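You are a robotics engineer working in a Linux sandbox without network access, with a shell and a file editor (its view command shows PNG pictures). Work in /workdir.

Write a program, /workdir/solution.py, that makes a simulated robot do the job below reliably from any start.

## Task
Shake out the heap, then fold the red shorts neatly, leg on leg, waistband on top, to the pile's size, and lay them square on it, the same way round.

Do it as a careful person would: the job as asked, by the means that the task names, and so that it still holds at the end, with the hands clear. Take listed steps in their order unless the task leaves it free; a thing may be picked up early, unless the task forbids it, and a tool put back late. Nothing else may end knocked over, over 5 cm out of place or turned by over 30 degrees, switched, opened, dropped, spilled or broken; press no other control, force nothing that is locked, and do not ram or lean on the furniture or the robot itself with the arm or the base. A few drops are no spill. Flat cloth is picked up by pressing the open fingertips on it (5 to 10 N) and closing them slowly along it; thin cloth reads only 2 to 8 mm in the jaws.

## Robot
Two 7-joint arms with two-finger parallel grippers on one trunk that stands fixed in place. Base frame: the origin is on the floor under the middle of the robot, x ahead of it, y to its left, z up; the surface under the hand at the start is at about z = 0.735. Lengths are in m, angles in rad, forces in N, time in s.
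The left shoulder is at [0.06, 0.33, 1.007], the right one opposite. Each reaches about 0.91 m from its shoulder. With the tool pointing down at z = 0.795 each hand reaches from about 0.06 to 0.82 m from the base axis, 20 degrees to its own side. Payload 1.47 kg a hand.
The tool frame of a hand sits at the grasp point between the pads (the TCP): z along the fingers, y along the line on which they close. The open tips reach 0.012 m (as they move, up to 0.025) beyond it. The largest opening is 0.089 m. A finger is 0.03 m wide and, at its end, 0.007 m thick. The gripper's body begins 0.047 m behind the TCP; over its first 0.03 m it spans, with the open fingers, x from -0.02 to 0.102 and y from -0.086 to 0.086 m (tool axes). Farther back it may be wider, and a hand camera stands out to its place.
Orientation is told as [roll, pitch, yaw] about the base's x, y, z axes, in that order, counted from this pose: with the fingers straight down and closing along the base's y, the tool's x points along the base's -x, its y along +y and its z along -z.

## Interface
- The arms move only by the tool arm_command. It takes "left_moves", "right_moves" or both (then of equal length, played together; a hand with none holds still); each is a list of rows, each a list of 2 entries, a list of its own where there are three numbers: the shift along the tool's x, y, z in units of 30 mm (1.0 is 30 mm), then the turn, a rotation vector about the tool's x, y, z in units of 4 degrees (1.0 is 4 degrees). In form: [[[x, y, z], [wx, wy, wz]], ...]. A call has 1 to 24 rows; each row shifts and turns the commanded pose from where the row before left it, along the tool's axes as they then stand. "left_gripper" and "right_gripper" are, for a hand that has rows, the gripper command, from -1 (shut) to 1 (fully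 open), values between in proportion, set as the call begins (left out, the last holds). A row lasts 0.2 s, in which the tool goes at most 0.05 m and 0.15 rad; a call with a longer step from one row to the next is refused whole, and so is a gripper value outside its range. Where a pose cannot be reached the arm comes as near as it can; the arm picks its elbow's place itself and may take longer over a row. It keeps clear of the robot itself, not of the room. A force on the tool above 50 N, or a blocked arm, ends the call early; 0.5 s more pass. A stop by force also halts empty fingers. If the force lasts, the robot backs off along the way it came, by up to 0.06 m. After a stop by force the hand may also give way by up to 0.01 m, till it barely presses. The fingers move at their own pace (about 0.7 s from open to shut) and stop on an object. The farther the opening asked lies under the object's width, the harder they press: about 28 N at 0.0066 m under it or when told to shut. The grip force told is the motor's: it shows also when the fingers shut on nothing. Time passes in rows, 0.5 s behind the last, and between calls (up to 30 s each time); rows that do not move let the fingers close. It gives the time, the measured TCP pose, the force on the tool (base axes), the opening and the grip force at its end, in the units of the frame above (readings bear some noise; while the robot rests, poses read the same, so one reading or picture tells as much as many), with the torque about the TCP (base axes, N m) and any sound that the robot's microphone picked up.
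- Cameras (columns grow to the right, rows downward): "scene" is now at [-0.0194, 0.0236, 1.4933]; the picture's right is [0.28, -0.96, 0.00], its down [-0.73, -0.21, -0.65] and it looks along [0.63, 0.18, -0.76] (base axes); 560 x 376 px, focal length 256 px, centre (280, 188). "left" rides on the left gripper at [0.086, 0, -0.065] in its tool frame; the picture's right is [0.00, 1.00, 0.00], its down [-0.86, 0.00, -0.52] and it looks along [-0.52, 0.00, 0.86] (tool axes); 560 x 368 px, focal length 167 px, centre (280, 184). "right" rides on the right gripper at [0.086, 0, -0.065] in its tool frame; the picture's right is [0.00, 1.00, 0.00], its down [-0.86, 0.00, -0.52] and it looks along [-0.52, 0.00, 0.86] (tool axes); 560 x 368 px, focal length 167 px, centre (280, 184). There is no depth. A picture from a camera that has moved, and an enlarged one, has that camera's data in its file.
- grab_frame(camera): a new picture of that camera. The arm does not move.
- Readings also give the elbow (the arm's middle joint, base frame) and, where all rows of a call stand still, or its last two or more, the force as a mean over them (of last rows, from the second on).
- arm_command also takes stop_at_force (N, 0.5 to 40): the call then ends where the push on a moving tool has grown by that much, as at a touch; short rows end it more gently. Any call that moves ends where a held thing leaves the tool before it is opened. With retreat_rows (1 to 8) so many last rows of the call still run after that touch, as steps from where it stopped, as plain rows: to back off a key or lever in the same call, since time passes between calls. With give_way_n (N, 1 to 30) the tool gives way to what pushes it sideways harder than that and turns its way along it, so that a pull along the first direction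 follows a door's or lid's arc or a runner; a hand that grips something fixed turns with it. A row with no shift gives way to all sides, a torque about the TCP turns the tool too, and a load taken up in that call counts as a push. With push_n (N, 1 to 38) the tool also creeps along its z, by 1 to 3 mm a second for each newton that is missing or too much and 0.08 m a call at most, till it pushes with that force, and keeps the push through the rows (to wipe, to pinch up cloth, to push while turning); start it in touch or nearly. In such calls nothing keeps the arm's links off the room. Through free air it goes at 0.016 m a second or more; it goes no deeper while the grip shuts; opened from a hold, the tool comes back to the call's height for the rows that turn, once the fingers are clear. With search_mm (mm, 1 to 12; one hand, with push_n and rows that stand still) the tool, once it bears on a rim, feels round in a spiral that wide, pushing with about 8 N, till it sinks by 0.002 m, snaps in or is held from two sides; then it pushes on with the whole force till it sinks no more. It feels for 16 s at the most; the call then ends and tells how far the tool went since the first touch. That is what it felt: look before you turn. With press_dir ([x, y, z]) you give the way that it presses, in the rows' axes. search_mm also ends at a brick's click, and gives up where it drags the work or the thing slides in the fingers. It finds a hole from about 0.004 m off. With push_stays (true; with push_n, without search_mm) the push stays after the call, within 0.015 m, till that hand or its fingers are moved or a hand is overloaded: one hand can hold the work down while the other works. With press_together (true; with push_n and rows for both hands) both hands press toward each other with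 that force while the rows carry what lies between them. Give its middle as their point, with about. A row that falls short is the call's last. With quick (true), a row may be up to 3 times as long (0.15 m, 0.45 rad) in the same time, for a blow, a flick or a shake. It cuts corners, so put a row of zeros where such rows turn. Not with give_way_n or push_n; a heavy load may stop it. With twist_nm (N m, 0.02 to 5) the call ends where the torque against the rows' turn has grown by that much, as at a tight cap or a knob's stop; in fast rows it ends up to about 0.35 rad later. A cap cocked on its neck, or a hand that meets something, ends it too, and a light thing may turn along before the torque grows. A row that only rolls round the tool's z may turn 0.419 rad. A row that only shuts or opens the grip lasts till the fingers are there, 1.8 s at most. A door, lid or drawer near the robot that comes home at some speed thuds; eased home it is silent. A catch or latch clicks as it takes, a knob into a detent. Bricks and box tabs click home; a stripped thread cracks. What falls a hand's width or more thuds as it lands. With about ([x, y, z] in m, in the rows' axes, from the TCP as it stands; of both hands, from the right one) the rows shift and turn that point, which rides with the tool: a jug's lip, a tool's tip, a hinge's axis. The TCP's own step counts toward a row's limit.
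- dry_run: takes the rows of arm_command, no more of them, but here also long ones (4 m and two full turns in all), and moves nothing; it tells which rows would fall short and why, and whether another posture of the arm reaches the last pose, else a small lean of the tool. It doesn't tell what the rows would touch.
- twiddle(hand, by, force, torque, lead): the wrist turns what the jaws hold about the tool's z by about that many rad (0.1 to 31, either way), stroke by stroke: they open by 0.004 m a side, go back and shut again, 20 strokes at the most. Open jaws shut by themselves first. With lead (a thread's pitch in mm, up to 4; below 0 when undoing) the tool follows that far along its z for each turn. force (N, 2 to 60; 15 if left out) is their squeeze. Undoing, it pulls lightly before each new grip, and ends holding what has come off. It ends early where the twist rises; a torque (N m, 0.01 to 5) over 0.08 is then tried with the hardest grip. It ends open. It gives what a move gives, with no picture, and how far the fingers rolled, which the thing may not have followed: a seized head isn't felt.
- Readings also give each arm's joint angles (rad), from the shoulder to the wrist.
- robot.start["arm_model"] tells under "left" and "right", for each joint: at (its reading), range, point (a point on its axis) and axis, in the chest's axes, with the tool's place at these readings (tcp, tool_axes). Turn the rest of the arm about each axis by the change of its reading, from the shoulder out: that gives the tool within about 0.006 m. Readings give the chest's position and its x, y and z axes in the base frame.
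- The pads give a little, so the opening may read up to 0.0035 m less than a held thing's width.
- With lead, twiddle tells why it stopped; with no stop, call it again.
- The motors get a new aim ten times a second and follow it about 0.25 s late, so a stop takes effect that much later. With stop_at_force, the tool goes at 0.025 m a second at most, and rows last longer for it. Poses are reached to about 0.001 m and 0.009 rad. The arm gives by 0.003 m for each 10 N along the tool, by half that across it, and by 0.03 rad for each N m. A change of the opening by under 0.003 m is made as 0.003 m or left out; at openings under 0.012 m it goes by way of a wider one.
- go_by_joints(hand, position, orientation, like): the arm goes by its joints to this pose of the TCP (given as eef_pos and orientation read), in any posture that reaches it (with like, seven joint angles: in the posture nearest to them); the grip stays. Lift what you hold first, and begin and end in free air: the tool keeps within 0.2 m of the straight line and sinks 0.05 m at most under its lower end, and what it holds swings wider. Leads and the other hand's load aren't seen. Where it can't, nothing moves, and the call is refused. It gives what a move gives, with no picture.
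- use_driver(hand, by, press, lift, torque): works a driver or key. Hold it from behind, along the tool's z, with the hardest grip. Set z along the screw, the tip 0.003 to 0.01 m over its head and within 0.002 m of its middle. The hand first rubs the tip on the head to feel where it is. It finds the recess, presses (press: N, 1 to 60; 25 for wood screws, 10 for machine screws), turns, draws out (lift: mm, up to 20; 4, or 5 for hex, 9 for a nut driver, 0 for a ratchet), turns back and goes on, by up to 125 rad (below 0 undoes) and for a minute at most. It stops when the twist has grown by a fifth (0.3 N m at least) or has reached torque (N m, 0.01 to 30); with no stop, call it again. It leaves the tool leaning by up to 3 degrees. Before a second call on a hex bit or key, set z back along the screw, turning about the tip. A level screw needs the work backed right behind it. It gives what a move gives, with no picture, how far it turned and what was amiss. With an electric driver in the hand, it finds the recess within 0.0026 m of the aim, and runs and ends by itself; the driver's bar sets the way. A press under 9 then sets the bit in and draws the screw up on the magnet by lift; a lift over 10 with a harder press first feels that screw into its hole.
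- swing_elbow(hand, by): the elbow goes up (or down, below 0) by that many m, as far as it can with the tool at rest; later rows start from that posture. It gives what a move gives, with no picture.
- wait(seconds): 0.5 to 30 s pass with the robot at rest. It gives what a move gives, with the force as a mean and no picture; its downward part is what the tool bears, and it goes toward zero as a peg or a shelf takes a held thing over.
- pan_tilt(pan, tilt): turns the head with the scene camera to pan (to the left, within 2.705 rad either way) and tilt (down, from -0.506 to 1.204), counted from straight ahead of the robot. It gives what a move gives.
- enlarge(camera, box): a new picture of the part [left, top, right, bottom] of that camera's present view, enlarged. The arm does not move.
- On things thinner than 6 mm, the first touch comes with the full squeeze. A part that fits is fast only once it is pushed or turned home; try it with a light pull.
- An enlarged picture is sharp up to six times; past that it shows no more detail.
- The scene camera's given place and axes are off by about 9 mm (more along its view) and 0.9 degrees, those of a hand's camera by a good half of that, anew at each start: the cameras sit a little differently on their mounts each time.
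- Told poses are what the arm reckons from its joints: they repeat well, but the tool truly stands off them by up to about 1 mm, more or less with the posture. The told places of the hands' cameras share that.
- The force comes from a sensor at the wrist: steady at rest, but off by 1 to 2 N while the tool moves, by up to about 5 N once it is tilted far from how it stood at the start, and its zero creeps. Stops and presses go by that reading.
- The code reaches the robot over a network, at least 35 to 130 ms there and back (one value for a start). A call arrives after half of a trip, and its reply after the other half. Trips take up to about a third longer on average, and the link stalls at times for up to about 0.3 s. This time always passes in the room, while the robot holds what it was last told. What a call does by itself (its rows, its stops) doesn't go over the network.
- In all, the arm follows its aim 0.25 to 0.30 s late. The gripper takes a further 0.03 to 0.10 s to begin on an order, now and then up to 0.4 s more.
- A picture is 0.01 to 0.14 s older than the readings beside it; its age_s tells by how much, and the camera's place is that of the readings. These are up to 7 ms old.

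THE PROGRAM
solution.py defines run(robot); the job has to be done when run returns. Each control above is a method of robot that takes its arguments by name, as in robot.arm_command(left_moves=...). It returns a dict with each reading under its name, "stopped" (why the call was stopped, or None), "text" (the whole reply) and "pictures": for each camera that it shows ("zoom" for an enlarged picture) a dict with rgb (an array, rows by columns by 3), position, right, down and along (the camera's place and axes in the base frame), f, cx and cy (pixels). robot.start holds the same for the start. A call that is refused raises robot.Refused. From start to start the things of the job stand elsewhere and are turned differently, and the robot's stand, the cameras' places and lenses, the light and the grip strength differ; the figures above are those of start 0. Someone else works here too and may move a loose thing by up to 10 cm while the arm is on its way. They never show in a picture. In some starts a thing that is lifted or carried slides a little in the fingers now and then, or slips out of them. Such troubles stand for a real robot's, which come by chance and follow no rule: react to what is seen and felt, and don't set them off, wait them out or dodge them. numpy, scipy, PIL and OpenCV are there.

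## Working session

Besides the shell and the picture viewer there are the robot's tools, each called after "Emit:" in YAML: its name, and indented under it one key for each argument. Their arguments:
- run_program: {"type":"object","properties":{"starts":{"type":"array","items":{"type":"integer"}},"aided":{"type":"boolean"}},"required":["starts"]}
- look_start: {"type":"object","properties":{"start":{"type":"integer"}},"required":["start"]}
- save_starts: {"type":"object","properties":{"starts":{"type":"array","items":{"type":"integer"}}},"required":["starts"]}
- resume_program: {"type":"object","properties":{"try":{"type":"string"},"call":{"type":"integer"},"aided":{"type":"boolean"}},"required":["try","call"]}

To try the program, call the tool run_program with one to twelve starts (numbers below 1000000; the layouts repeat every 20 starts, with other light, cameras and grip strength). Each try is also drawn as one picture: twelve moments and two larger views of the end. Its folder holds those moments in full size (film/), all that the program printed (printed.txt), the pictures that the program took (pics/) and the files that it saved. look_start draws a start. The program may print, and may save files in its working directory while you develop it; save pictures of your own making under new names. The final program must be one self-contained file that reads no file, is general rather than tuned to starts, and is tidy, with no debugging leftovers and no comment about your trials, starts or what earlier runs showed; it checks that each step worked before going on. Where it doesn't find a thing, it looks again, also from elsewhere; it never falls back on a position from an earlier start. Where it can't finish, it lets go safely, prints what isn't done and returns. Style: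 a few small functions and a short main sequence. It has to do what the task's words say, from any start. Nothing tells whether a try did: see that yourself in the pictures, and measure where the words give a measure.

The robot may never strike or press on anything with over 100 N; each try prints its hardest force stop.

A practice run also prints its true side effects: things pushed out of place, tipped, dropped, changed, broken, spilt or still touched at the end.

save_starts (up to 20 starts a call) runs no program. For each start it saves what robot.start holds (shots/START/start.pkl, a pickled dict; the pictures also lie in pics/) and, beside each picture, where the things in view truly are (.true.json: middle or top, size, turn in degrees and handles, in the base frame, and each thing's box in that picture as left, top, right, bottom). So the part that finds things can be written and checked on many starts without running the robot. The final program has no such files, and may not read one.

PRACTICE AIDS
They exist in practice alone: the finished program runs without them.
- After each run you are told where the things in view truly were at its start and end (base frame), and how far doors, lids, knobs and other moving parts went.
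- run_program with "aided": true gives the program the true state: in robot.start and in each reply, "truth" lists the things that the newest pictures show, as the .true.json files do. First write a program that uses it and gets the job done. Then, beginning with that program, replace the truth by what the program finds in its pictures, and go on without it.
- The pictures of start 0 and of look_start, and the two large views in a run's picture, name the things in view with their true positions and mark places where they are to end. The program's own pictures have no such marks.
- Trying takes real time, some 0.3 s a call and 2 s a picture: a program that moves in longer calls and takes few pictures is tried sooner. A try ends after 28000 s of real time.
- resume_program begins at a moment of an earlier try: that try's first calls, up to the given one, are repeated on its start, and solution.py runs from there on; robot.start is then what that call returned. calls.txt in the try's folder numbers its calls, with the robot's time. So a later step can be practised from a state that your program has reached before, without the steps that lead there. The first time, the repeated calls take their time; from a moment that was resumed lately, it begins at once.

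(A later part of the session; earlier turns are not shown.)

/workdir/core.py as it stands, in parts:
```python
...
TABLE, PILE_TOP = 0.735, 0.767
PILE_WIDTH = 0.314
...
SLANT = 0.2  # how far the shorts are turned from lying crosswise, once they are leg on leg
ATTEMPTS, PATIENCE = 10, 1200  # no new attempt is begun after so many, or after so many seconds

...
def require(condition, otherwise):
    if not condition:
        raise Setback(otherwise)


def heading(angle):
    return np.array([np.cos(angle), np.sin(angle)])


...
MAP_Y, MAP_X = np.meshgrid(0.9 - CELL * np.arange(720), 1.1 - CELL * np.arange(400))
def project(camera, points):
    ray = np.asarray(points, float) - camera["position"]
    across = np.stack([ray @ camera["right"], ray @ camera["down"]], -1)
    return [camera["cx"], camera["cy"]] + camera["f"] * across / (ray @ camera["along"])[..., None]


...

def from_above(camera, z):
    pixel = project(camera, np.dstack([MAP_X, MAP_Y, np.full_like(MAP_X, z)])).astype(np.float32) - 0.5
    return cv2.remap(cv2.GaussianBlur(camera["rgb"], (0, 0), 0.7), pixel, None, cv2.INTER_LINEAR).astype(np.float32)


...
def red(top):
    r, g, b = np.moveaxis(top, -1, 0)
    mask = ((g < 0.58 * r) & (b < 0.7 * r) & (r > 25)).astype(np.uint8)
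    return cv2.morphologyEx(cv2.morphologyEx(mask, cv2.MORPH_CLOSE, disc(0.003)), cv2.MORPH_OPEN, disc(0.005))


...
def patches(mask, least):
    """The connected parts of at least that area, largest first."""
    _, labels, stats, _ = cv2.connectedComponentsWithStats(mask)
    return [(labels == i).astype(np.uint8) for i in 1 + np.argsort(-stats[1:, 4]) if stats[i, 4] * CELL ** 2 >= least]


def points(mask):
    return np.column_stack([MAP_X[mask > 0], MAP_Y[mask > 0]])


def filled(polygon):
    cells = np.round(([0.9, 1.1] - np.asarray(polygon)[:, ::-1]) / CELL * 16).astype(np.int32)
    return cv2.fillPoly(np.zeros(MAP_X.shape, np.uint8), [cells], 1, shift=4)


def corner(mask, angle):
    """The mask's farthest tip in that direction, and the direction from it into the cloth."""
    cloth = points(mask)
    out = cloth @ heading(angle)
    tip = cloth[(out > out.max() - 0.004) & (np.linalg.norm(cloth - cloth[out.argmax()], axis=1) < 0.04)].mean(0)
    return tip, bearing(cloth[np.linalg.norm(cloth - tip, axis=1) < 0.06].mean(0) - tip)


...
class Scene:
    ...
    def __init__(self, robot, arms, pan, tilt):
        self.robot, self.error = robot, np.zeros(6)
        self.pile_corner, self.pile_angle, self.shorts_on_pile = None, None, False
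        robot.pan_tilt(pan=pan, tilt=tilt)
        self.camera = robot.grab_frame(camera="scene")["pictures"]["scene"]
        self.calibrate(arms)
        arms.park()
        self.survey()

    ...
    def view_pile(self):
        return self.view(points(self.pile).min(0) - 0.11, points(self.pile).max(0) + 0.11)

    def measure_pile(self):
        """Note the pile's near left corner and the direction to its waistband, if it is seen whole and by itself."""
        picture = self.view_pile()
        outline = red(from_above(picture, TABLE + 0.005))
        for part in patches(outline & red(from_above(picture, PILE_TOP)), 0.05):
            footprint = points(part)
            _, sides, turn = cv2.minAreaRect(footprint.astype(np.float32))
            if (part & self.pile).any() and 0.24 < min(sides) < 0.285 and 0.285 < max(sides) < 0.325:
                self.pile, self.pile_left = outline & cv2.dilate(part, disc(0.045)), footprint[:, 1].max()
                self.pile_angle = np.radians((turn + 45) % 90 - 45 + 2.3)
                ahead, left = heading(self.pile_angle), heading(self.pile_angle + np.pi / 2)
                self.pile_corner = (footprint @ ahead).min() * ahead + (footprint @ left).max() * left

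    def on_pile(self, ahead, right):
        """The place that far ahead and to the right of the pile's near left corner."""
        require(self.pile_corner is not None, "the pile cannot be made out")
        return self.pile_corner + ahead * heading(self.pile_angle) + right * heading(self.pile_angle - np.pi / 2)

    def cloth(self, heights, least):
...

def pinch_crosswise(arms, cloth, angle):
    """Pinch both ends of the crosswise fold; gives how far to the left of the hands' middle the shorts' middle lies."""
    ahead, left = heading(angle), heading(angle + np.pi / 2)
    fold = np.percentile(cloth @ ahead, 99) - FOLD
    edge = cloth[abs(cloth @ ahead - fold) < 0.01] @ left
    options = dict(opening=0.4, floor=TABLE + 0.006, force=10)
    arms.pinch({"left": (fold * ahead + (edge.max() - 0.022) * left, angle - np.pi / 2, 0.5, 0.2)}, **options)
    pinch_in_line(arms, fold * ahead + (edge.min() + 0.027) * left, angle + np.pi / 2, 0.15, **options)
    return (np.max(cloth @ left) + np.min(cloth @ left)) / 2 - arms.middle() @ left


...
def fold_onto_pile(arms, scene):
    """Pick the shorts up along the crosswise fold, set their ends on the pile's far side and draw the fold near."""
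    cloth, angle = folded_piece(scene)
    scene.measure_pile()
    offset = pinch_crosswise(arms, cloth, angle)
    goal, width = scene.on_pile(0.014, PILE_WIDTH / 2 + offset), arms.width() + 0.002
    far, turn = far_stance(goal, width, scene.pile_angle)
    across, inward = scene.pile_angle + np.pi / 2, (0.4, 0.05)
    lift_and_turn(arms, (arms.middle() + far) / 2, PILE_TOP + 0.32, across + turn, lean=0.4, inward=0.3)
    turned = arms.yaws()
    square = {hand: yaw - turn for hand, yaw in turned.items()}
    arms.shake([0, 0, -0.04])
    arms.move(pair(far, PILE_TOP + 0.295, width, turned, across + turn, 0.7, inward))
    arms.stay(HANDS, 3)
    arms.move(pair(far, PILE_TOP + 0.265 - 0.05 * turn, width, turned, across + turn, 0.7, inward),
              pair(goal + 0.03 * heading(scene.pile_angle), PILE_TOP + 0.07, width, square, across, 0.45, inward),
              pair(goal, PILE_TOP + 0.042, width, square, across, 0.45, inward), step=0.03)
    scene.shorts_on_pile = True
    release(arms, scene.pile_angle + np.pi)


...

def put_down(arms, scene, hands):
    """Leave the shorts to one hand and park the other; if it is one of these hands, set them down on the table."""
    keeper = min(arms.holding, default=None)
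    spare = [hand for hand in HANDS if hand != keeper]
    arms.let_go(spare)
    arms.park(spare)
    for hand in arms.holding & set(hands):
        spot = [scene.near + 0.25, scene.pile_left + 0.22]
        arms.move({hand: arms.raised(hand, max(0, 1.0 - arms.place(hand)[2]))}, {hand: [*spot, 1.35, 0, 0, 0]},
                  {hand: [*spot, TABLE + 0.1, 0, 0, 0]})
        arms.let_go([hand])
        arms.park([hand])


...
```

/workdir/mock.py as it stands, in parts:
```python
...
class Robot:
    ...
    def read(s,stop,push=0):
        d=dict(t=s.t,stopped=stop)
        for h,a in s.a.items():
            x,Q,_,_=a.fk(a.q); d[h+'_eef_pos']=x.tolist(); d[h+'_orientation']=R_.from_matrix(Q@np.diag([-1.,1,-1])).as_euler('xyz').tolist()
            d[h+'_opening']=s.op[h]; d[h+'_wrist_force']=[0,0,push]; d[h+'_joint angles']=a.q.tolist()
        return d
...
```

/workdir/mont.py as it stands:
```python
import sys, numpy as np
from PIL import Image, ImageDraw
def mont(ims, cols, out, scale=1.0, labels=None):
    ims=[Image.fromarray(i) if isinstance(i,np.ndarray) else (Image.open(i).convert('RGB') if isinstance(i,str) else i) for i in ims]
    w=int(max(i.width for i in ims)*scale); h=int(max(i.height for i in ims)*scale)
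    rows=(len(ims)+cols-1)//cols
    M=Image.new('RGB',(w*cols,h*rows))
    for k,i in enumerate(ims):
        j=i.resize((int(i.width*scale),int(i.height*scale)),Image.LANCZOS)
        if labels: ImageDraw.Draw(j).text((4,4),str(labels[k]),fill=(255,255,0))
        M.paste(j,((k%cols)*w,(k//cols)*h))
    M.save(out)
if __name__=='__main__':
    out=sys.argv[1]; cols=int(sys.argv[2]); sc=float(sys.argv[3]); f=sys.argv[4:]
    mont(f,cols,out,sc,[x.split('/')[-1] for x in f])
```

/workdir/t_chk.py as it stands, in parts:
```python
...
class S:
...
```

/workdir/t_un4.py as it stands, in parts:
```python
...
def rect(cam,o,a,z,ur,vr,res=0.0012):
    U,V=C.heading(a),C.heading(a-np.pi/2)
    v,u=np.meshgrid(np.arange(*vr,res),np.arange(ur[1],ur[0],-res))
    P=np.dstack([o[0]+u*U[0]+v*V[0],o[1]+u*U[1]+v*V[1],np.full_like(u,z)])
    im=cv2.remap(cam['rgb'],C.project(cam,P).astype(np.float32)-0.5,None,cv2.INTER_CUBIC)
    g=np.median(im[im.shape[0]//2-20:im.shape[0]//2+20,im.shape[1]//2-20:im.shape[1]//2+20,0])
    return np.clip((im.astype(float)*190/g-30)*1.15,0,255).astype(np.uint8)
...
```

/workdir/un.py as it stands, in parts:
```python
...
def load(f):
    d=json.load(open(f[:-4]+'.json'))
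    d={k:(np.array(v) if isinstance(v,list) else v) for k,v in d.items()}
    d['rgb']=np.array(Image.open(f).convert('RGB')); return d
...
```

```bash
cd /workdir && cat > t_rel.py <<'EOF'
import glob,pickle,numpy as np,cv2,core as C
from mont import mont
from t_un4 import rect
ims=[];lab=[]
for r in ['014_start0','014_start12','014_start13','014_start18','015_start26','015_start36','015_start22','015_start37']:
    fs=sorted(glob.glob(f'runs/{r}/look*'))
    i=[k for k,f in enumerate(fs) if 'folded_piece' in f][-1]
    d=pickle.load(open(fs[i],'rb')); P=C.points(np.unpackbits(d['mask'])[:400*720].reshape(400,720))
    for k in (i-2,i-1,i):
        d=pickle.load(open(fs[k],'rb'))
        ims.append(d['cam']['rgb'] if k==i-2 else cv2.resize(rect(d['cam'],P.mean(0),C.SLANT,0.742,(-0.17,0.2),(-0.27,0.29),0.001),(560,376))); lab.append(r+fs[k].split('/')[-1][6:])
mont(ims,6,'view/a.png',0.58,lab)
EOF
python3 t_rel.py; cat dev.py; cat variant.py; cat build.sh
```

```text
# ---- development wrapper ----
import os as _os, re as _re, inspect as _inspect, pickle as _pickle, time as _time, traceback as _tb
_LOG = open('log.txt', 'w'); _T0 = _time.time(); _S = dict(n=0, k=0, truth=None, t=0)
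def _log(*a):
    print(*a, file=_LOG, flush=True)
class _Over(Exception): pass
class _Proxy:
    def __init__(s, robot): s._r = robot; s.start = robot.start; s.Refused = robot.Refused; _S['truth'] = robot.start.get('truth'); _S['now'] = robot.start
    def __getattr__(s, name):
        f = getattr(s._r, name)
        def call(**kw):
            tag = '/'.join(x.function for x in _inspect.stack(0)[1:7][::-1] if x.function not in ('run', '_run', 'send', '<module>', 'zoom', 'view', 'wrapped', '_shorts', '_pile') )[-48:]
            if _S['t'] > SIM_LIMIT: raise _Over()
            r = f(**kw); _S['n'] += 1
            if r.get('truth'): _S['truth'] = r['truth']
            if 'left_eef_pos' in r:
                _S['t'] = r['t'] - s.start['t']; _S['now'] = r
                a = Arms(s); a.now = r
                _log(f"#{_S['n']} [{tag}] t={r['t']} w={_time.time()-_T0:.0f}", *[f"{h[0]}:{np.round(a.pose(h),3).tolist()} F={r[h+'_wrist_force']} op={r[h+'_opening']}" for h in HANDS], (r.get('stopped') or '')[:150])
                _log('        q', np.round(r['left_joint angles'], 1).tolist(), np.round(r['right_joint angles'], 1).tolist())
            else: _log(f"#{_S['n']} [{tag}] {name}")
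            if name == 'enlarge': _S['zoom'] = r['pictures']['zoom']
            return r
        return call
def _keep(self, name, mask=None):
    _S['k'] += 1
    t = _S['truth'] or []
    for x in t:
        if 'football' in x['name']: _log('     truth', {k: v for k, v in x.items() if k in ('own_corners', 'neck', 'lies_open', 'top_z')})
    _log('     pile', [(x['centre'], x['yaw']) for x in t if 'folded' in x['name']])
    _pickle.dump(dict(cam=corrected(_S['zoom'], self.error), truth=t, mask=None if mask is None else np.packbits(mask), n=_S['n'],
                      now={k: v for k, v in _S['now'].items() if k not in ('pictures', 'truth', 'text')},
                      scene={k: (np.packbits(v) if k in ('table', 'pile') else v) for k, v in vars(self).items() if k not in ('robot', 'camera')}),
                 open(f"look{_S['k']:02d}_{name}.pkl", 'wb'))
_shorts0, _pile0 = Scene.shorts, Scene.measure_pile
def _shorts(self, *a, **k):
    m = None
    try:
        m = _shorts0(self, *a, **k); return m
    finally: _keep(self, _inspect.stack(0)[1].function, m)
def _pile(self, *a, **k):
    try: return _pile0(self, *a, **k)
    finally: _keep(self, 'pile')
Scene.shorts, Scene.measure_pile = _shorts, _pile
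_scene0 = Scene.__init__
def _scene(self, *a): _S['scene'] = self; _scene0(self, *a)
Scene.__init__ = _scene
def _snap(name):
    sc = _S.get('scene')
    if sc is None or not hasattr(sc, 'pile_left'): return
    if 'shake' in name or 'stay' in name: sc.zoom(np.array([60, 0]), np.array([500, 340]))
    else: sc.view([sc.near - 0.02, sc.pile_left - (0.45 if any(x.function == 'fold_onto_pile' for x in _inspect.stack(0)) else 0.1)], [sc.near + 0.62, sc.left])
    _keep(sc, name)
def _after(cls, fn, callers):
    f0 = getattr(cls, fn)
    def wrapped(self, *a, **k):
        who = _inspect.stack(0)[1].function
        if who == 'shake_taut': who = _inspect.stack(0)[2].function
        try: return f0(self, *a, **k)
        finally:
            if who in callers and _S['t'] <= SIM_LIMIT: _snap(f'x_{who}_{fn}')
    setattr(cls, fn, wrapped)
_after(Arms, 'pinch', ('pinch_inner_hems', 'pinch_in_line'))
_after(Arms, 'let_go', ('release',))
_after(Arms, 'shake', ('fold_leg_on_leg', 'fold_onto_pile'))
_after(Arms, 'stay', ('fold_onto_pile',))
_init0 = Setback.__init__
def _init(self, *a): _log('!!! SETBACK', *a); _init0(self, *a)
Setback.__init__ = _init
_check0 = check_pile
def check_pile(scene):
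    try: _check0(scene); _log('CHECK OK')
    finally: _keep(scene, 'pile')
    if _S.get('force'):
        global SIM_LIMIT
        _S['force'] = 0; SIM_LIMIT = _S['t'] + 38; raise Setback('forced')
_run = run
def run(robot):
    _variant(int(_re.search(r'start(\d+)', _os.getcwd()).group(1)))
    try: _run(_Proxy(robot)); print('returned at', _S['t'])
    except _Over: print('time limit')
    except Exception: _log(_tb.format_exc()); print(_tb.format_exc()[-400:])
def _variant(n):
    _S['force'] = n in (30, 22, 37)
    _log('variant', n)
#!/bin/bash
cd /workdir; (cat core.py; echo "SIM_LIMIT = ${1:-330}"; cat variant.py dev.py) > solution.py; python3 -m py_compile solution.py && echo built
```

View /workdir/view/a.png

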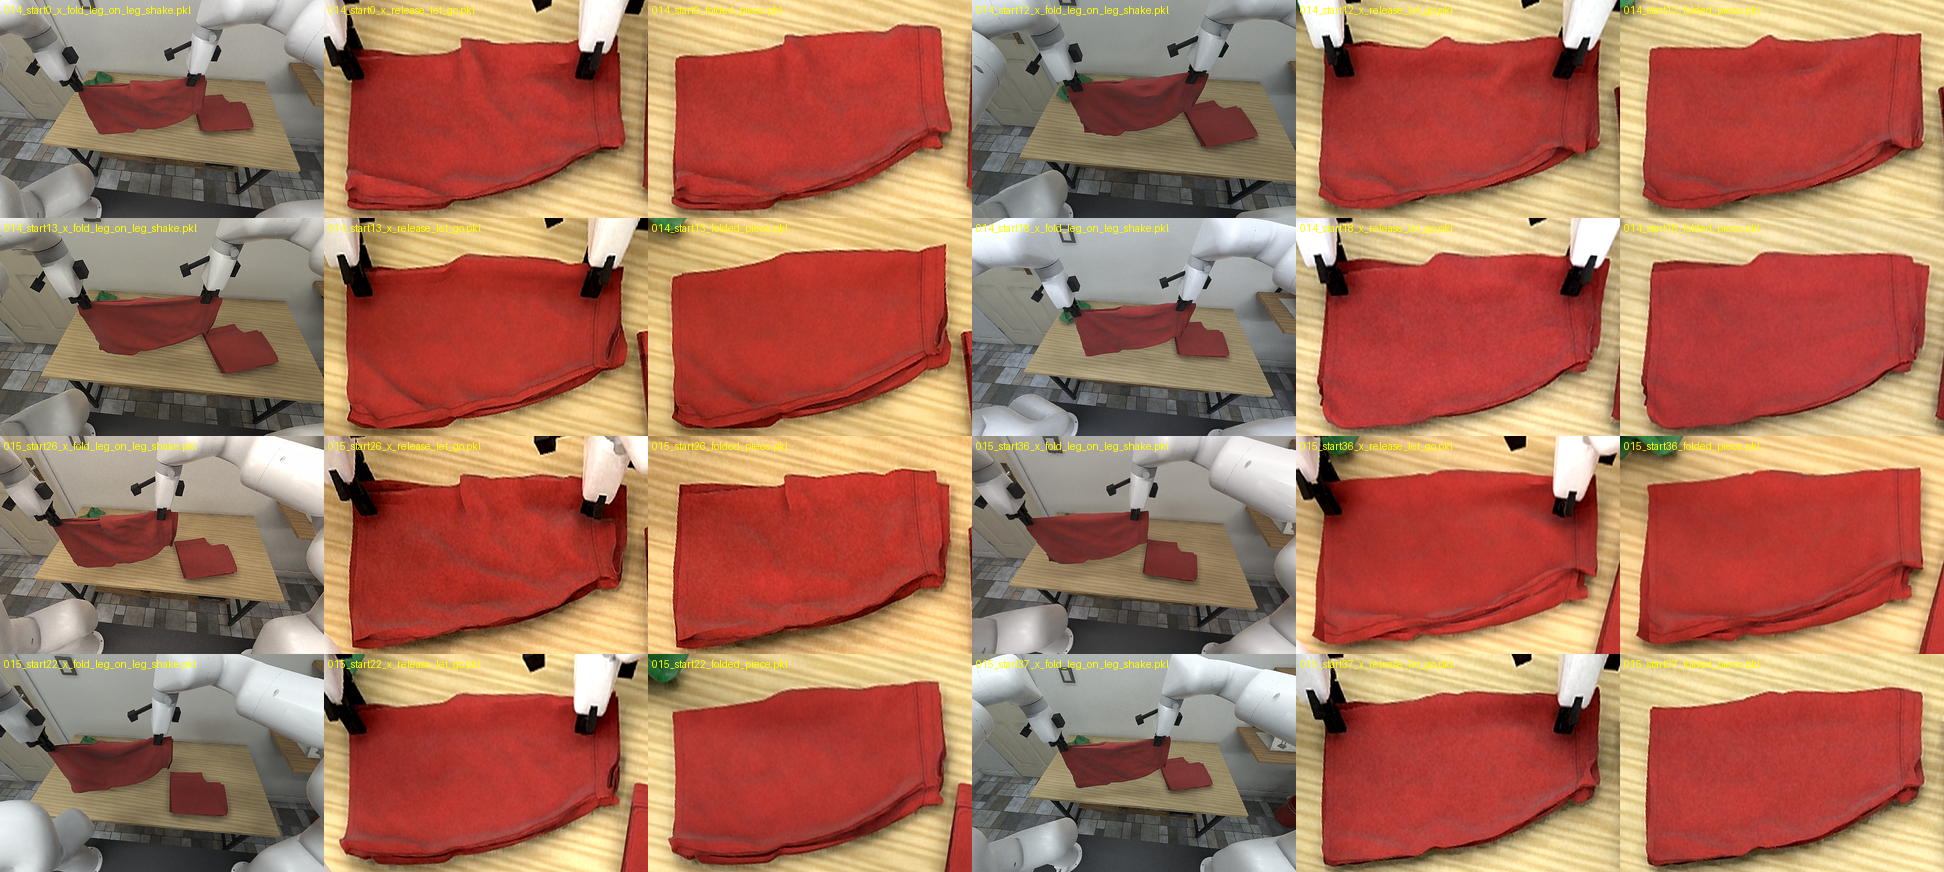

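```bash
cd /workdir && python3 - <<'EOF'
s = open('core.py').read()
def rep(a, b):
    global s
    assert s.count(a) == 1, (s.count(a), a)
    s = s.replace(a, b)
rep('''ATTEMPTS, PATIENCE = 10, 1200''','''ATTEMPTS, PATIENCE = 10, 1300''')
rep('''        self.pile_corner, self.pile_angle, self.shorts_on_pile = None, None, False
''','''        self.pile_corner, self.pile_angle, self.bare_pile, self.shorts_on_pile = None, None, None, False
''')
rep('''                self.pile_angle = np.radians((turn + 45) % 90 - 45 + 2.3)
''','''                self.pile_angle, self.bare_pile = np.radians((turn + 45) % 90 - 45 + 2.3), picture
''')
rep('''        """The place that far ahead and to the right of the pile's near left corner."""
        require(self.pile_corner is not None, "the pile cannot be made out")
        return self.pile_corner + ahead * heading(self.pile_angle) + right * heading(self.pile_angle - np.pi / 2)
''','''        """The places that far ahead and to the right of the pile's near left corner."""
        require(self.pile_corner is not None, "the pile cannot be made out")
        axes = [heading(self.pile_angle), heading(self.pile_angle - np.pi / 2)]
        return self.pile_corner + np.stack([ahead, right], -1) @ axes
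''')
rep('''    """Pinch both ends of the crosswise fold; gives how far to the left of the hands' middle the shorts' middle lies."""
''','''    """Pinch both ends of the crosswise fold."""
''')
rep('''    return (np.max(cloth @ left) + np.min(cloth @ left)) / 2 - arms.middle() @ left
''','')
rep('''    offset = pinch_crosswise(arms, cloth, angle)
    goal, width = scene.on_pile(0.014, PILE_WIDTH / 2 + offset), arms.width() + 0.002
''','''    pinch_crosswise(arms, cloth, angle)
    goal, width = scene.on_pile(0.014, 0.145), arms.width() + 0.002
''')
i=s.index('def check_pile'); j=s.index('def put_down')
s=s[:i]+'''def left_edge(scene, picture):
    """How far inside the pile's left edge that of the shorts runs, and how much it waves; it shows by its shadow."""
    right, ahead = np.meshgrid(np.arange(-0.02, 0.06, 0.002), np.arange(0.03, 0.23, 0.002))
    strip = np.dstack([scene.on_pile(ahead, right), np.full_like(ahead, PILE_TOP + 0.011)])
    after, before = (np.log(sample(view, strip)[..., 0] + 5) for view in (picture, scene.bare_pile))
    edge = right[0, np.gradient(cv2.blur(after - before, (3, 9)), axis=1).argmax(1)]
    line = np.polyval(np.polyfit(ahead[:, 0], edge, 1), ahead[:, 0])
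    return np.percentile(edge, 10), np.percentile(abs(edge - line), 90)


def check_pile(scene, leeway):
    """Make sure that the shorts meet the pile's edges, overhang it nowhere and lie smooth."""
    picture = scene.view_pile()
    top = from_above(picture, PILE_TOP + 0.013)
    found = patches(red(top) & red(from_above(picture, TABLE + 0.005)), 0.03)
    require(found, "the pile is not in view")
    outline = points(found[0]) - scene.pile_corner
    near, far = np.percentile(outline @ heading(scene.pile_angle), [0.1, 99.9])
    left, right = np.percentile(outline @ heading(scene.pile_angle - np.pi / 2), [0.1, 99.9])
    inset, waves = left_edge(scene, picture)
    require(min(near, left) > -0.013 and 0.298 < right < 0.336 and 0.255 < far < 0.287 and inset < 0.021 * leeway,
            "the shorts do not lie square on the pile")
    shade = np.log(top[..., 0] + 5)
    creases = cv2.GaussianBlur(shade, (0, 0), 1.2) - cv2.GaussianBlur(shade, (0, 0), 5)
    middle = filled(scene.on_pile([0.05, 0.2, 0.2, 0.05], [0.065, 0.05, 0.15, 0.22]))
    require(creases[middle > 0].std() < 0.018 * leeway and waves < 0.011 * leeway,
            "the shorts do not lie smooth on the pile")


'''+s[j:]
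rep('''def from_above(camera, z):
    pixel = project(camera, np.dstack([MAP_X, MAP_Y, np.full_like(MAP_X, z)])).astype(np.float32) - 0.5
    return cv2.remap(cv2.GaussianBlur(camera["rgb"], (0, 0), 0.7), pixel, None, cv2.INTER_LINEAR).astype(np.float32)
''','''def sample(camera, places):
    pixel = project(camera, places).astype(np.float32) - 0.5
    return cv2.remap(cv2.GaussianBlur(camera["rgb"], (0, 0), 0.7), pixel, None, cv2.INTER_LINEAR).astype(np.float32)


def from_above(camera, z):
    return sample(camera, np.dstack([MAP_X, MAP_Y, np.full_like(MAP_X, z)]))
''')
rep('''            check_pile(scene)
''','''            check_pile(scene, leeway=1.0 if arms.now["t"] < PATIENCE - 500 else 1.3)
''')
open('core.py','w').write(s)
EOF
cat > t_chk2.py <<'EOF'
import pickle,numpy as np,core as C
from t_chk import S
for c in pickle.load(open('cases2.pkl','rb')):
    s=S(c); s.view_pile=lambda:c['after']; r=[]
    for lw in(1,1.3):
        try: C.check_pile(s,lw); r.append('ok')
        except C.Setback as e: r.append(str(e).split()[5])
    print(c['name'].ljust(7),np.round(np.array(C.left_edge(s,c['after']))*1e3,1),r)
EOF
python3 t_chk2.py | column -c 160; tail -22 runs/017_start64/calls.txt | tr '\n' ';'; echo; tail -22 runs/016_start44/calls.txt | tr '\n' ';'
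```

```text
98 207.5 s enlarge;99 213.9 s arm_command;100 215.5 s arm_command;101 217.3 s arm_command;102 218.9 s arm_command;103 224.5 s arm_command;104 226.4 s arm_command;105 230.8 s arm_command;106 233.2 s arm_command;107 234.8 s arm_command;108 236.2 s arm_command;109 241.9 s arm_command;110 243.5 s arm_command;111 245.7 s arm_command;112 249.3 s arm_command;113 251.3 s arm_command;114 257.7 s arm_command;115 258.9 s arm_command;116 260.7 s arm_command;117 266.7 s arm_command;118 269.8 s go_by_joints;119 269.9 s enlarge;
124 279.5 s enlarge;125 285.4 s arm_command;126 288.0 s arm_command;127 289.9 s arm_command;128 291.5 s arm_command;129 293.0 s arm_command;130 295.6 s arm_command;131 300.3 s arm_command;132 303.0 s arm_command;133 304.7 s arm_command;134 306.1 s arm_command;135 311.8 s arm_command;136 314.6 s arm_command;137 316.9 s arm_command;138 319.7 s arm_command;139 321.0 s arm_command;140 326.7 s arm_command;141 328.0 s arm_command;142 329.2 s arm_command;143 335.6 s arm_command;144 338.9 s go_by_joints;145 339.0 s enlarge;bash: column: command not found
Exception ignored on flushing sys.stdout:
BrokenPipeError: [Errno 32] Broken pipe
```

```bash
cd /workdir && python3 t_chk2.py | paste - - ; grep -n "fold_onto_pile" -A1 runs/015_start24/log.txt | cut -c1-250 | head -40; python3 - <<'EOF'
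import glob,pickle
from mont import mont
fs=sorted(glob.glob('runs/015_start24/look*'))[-5:]
mont([pickle.load(open(f,'rb'))['cam']['rgb'] for f in fs],3,'view/a.png',1.0,[f.split('/')[-1] for f in fs])
EOF
```

```text
44:179  [7.8 2.9] ['ok', 'ok']	50:234  [18.   3.9] ['ok', 'ok']
51:147  [10.   1.7] ['ok', 'ok']	42:159  [26.   2.2] ['square', 'smooth']
42:265  [20.   2.9] ['ok', 'ok']	47:316  [6. 5.] ['ok', 'ok']
52:153  [8.  4.4] ['ok', 'ok']	53:150  [-16.   21.5] ['square', 'square']
53:348  [12.   2.3] ['ok', 'ok']	46:178  [12.  4.] ['smooth', 'smooth']
46:287  [12.   4.8] ['ok', 'ok']	55:137  [11.8  6.3] ['ok', 'ok']
43:148  [12.   1.6] ['ok', 'ok']	41:180  [-6.   4.1] ['ok', 'ok']
48:206  [10.   4.2] ['ok', 'ok']	60:234  [22.   7.9] ['square', 'ok']
65:177  [10.   6.1] ['ok', 'ok']	69:177  [18.   2.6] ['ok', 'ok']
74:187  [16.   3.7] ['ok', 'ok']	76:154  [-0.2  7.9] ['square', 'square']
76:262  [6.  9.3] ['ok', 'ok']	77:189  [12.   3.3] ['ok', 'ok']
78:293  [28.  12.6] ['square', 'square']	79:176  [8.  2.4] ['ok', 'ok']
62:263  [-0.   7.4] ['ok', 'ok']	66:174  [6.  3.7] ['smooth', 'smooth']
66:282  [44.   4.6] ['square', 'square']	66:414  [32.   3.6] ['square', 'square']
64:149  [-4.  16.3] ['smooth', 'smooth']	70:165  [14.  3.] ['ok', 'ok']
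4/0     [30.   4.7] ['square', 'square']	4/1     [10.   3.4] ['ok', 'ok']
4/12    [20.  8.] ['ok', 'ok']	4/13    [26.   1.1] ['square', 'ok']
4/15    [-0.  11.8] ['square', 'square']	4/18    [6.  2.1] ['ok', 'ok']
4/4     [-4.  14.6] ['square', 'square']	4/5     [14.  5.] ['ok', 'ok']
4/8     [2.  5.3] ['ok', 'ok']	5/22    [12.   2.6] ['ok', 'ok']
5/23    [2.  4.3] ['ok', 'ok']	5/24    [-4.  17.5] ['square', 'square']
5/27    [8. 1.] ['ok', 'ok']	5/29    [-4.   5.2] ['ok', 'ok']
5/30    [10.   7.4] ['ok', 'ok']	5/31    [8.  2.3] ['ok', 'ok']
5/34    [4. 2.] ['ok', 'ok']	5/35    [10.   4.1] ['ok', 'ok']
5/36    [6.  4.7] ['ok', 'ok']	5/37    [-4.   7.5] ['ok', 'ok']
209:#101 [fold_onto_pile/measure_pile/view_pile] enlarge
210-     truth {'top_z': 0.774, 'own_corners': [[0.379, 0.207, 0.753], [0.388, 0.203, 0.737], [0.584, -0.212, 0.736], [0.572, -0.209, 0.765]], 'lies_open': 0.49, 'neck': [0.737, -0.199, 0.757]}
--
235:#113 [fold_onto_pile/lift_and_turn/move] t=253.7 w=2824 l:[0.618, -0.07, 1.082, -1.451, 0.369, -0.283] F=[0.0, -0.3, -1.2] op=0.0044 r:[0.65, -0.268, 1.076, 1.686, 0.28, 0.368] F=[-0.4, -0.4, -1.1] op=0.0071 
236-        q [-0.0, 0.5, 0.9, 1.4, -0.5, 1.0, -0.6] [-1.2, 0.7, 1.5, 1.6, -0.5, 1.1, -1.3]
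237:#114 [fold_onto_pile/lift_and_turn/move] t=255.2 w=2846 l:[0.608, -0.093, 1.087, -1.283, 0.476, -0.159] F=[-0.6, 0.1, -0.9] op=0.0044 r:[0.673, -0.289, 1.087, 1.855, 0.282, 0.415] F=[-0.4, -0.3, -1.2] op=0.0071 
238-        q [0.2, 0.5, 0.8, 1.3, -0.7, 1.0, -0.3] [-1.1, 0.8, 1.5, 1.5, -0.5, 1.2, -1.5]
239:#115 [fold_onto_pile/shake] t=257.4 w=2886 l:[0.607, -0.093, 1.087, -1.283, 0.476, -0.159] F=[-0.5, -0.1, -1.2] op=0.0044 r:[0.672, -0.288, 1.088, 1.854, 0.283, 0.413] F=[-0.3, -0.2, -1.2] op=0.0071 
240-        q [0.1, 0.5, 0.8, 1.3, -0.7, 1.1, -0.3] [-1.1, 0.8, 1.5, 1.5, -0.5, 1.2, -1.5]
241:#116 [fold_onto_pile/_snap] enlarge
242-     truth {'top_z': 1.092, 'own_corners': [[0.648, -0.352, 0.89], [0.683, -0.337, 0.876], [0.643, -0.214, 0.823], [0.694, -0.218, 0.854]], 'lies_open': 0.1, 'neck': [0.696, -0.079, 0.861]}
--
244:#117 [fold_onto_pile/move] t=260.3 w=2939 l:[0.674, -0.312, 1.055, -1.284, 1.119, -0.753] F=[-2.5, 0.1, -2.2] op=0.0044 r:[0.741, -0.512, 1.057, 1.854, 0.652, 0.267] F=[-0.5, -0.2, -0.8] op=0.0069 
245-        q [0.7, 1.1, 0.2, 0.7, -1.6, 0.2, 0.8] [-1.3, 0.9, 1.4, 1.4, -0.7, 0.8, -1.8]
246:#118 [fold_onto_pile/stay] t=261.5 w=2960 l:[0.674, -0.312, 1.056, -1.282, 1.119, -0.753] F=[-2.1, -0.1, -1.8] op=0.0044 r:[0.742, -0.512, 1.057, 1.854, 0.65, 0.266] F=[-0.6, 0.0, -0.7] op=0.0069 
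247-        q [0.7, 1.1, 0.2, 0.7, -1.6, 0.2, 0.8] [-1.3, 0.9, 1.4, 1.4, -0.7, 0.8, -1.8]
248:#119 [fold_onto_pile/_snap] enlarge
249-     truth {'top_z': 1.077, 'own_corners': [[0.738, -0.571, 0.857], [0.761, -0.552, 0.851], [0.718, -0.431, 0.807], [0.754, -0.427, 0.847]], 'lies_open': 0.09, 'neck': [0.792, -0.345, 0.869]}
--
251:#120 [fold_onto_pile/move] t=267.3 w=3055 l:[0.517, -0.283, 0.809, -1.783, 0.377, -0.478] F=[0.2, -0.1, 1.1] op=0.0039 r:[0.48, -0.493, 0.81, 1.354, 0.294, 0.033] F=[1.5, -0.3, 2.5] op=0.0071 
252-        q [0.5, 1.0, 0.6, 1.4, -1.1, 0.4, -0.2] [-1.8, 0.5, 1.3, 2.5, -0.9, 0.4, -1.2]
--
255:#122 [fold_onto_pile/release/_snap] enlarge
256-     truth {'top_z': 0.817, 'own_corners': [[0.644, -0.594, 0.77], [0.659, -0.563, 0.78], [0.716, -0.451, 0.768], [0.711, -0.461, 0.792]], 'lies_open': 0.28, 'neck': [0.727, -0.291, 0.79]}
--
258:#123 [fold_onto_pile/release/move] t=269.9 w=3087 l:[0.468, -0.274, 0.859, -1.783, 0.377, -0.478] F=[0.6, -0.4, 1.1] op=0.0313 r:[0.43, -0.484, 0.859, 1.357, 0.29, 0.031] F=[-0.2, -0.2, -0.1] op=0.0313 
259-        q [0.4, 0.8, 0.7, 1.6, -1.1, 0.5, -0.1] [-2.4, 0.6, 1.8, 2.6, -0.8, 0.6, -1.3]
260:#124 [fold_onto_pile/release/park/move] t=275.8 w=3095 l:[0.404, 0.629, 1.023, -0.007, -0.002, 0.0] F=[0.2, -0.6, -0.1] op=0.058 r:[0.4, -0.63, 1.02, 0.001, 0.002, -0.002] F=[-0.3, -0.1, 0.3] op=0.058 
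261-        q [-2.2, 0.7, 1.9, 1.9, -0.7, 1.5, -0.2] [-2.5, 0.3, 1.9, 2.0, -0.3, 1.3, -0.5]
262:#125 [fold_onto_pile/release/park] t=279.6 w=3099 l:[0.404, 0.629, 1.023, -0.002, -0.002, 0.0] F=[0.6, -0.3, 0.1] op=0.058 r:[0.4, -0.63, 1.02, 0.001, 0.002, -0.002] F=[-0.2, -0.3, 0.1] op=0.058 
263-        q [-0.6, -0.1, -0.1, 2.0, -0.0, 1.3, -0.7] [-2.5, 0.3, 1.9, 2.0, -0.3, 1.3, -0.5]
264:#126 [fold_onto_pile/release/park] t=282.7 w=3104 l:[0.404, 0.629, 1.023, -0.002, -0.002, 0.0] F=[0.4, -0.6, 0.3] op=0.058 r:[0.4, -0.631, 1.019, -0.002, 0.004, -0.003] F=[-0.2, -0.3, 0.1] op=0.058 
265-        q [-0.6, -0.1, -0.1, 2.0, -0.0, 1.3, -0.7] [-0.7, -0.1, -0.1, 2.0, -0.0, 1.2, -0.7]
```

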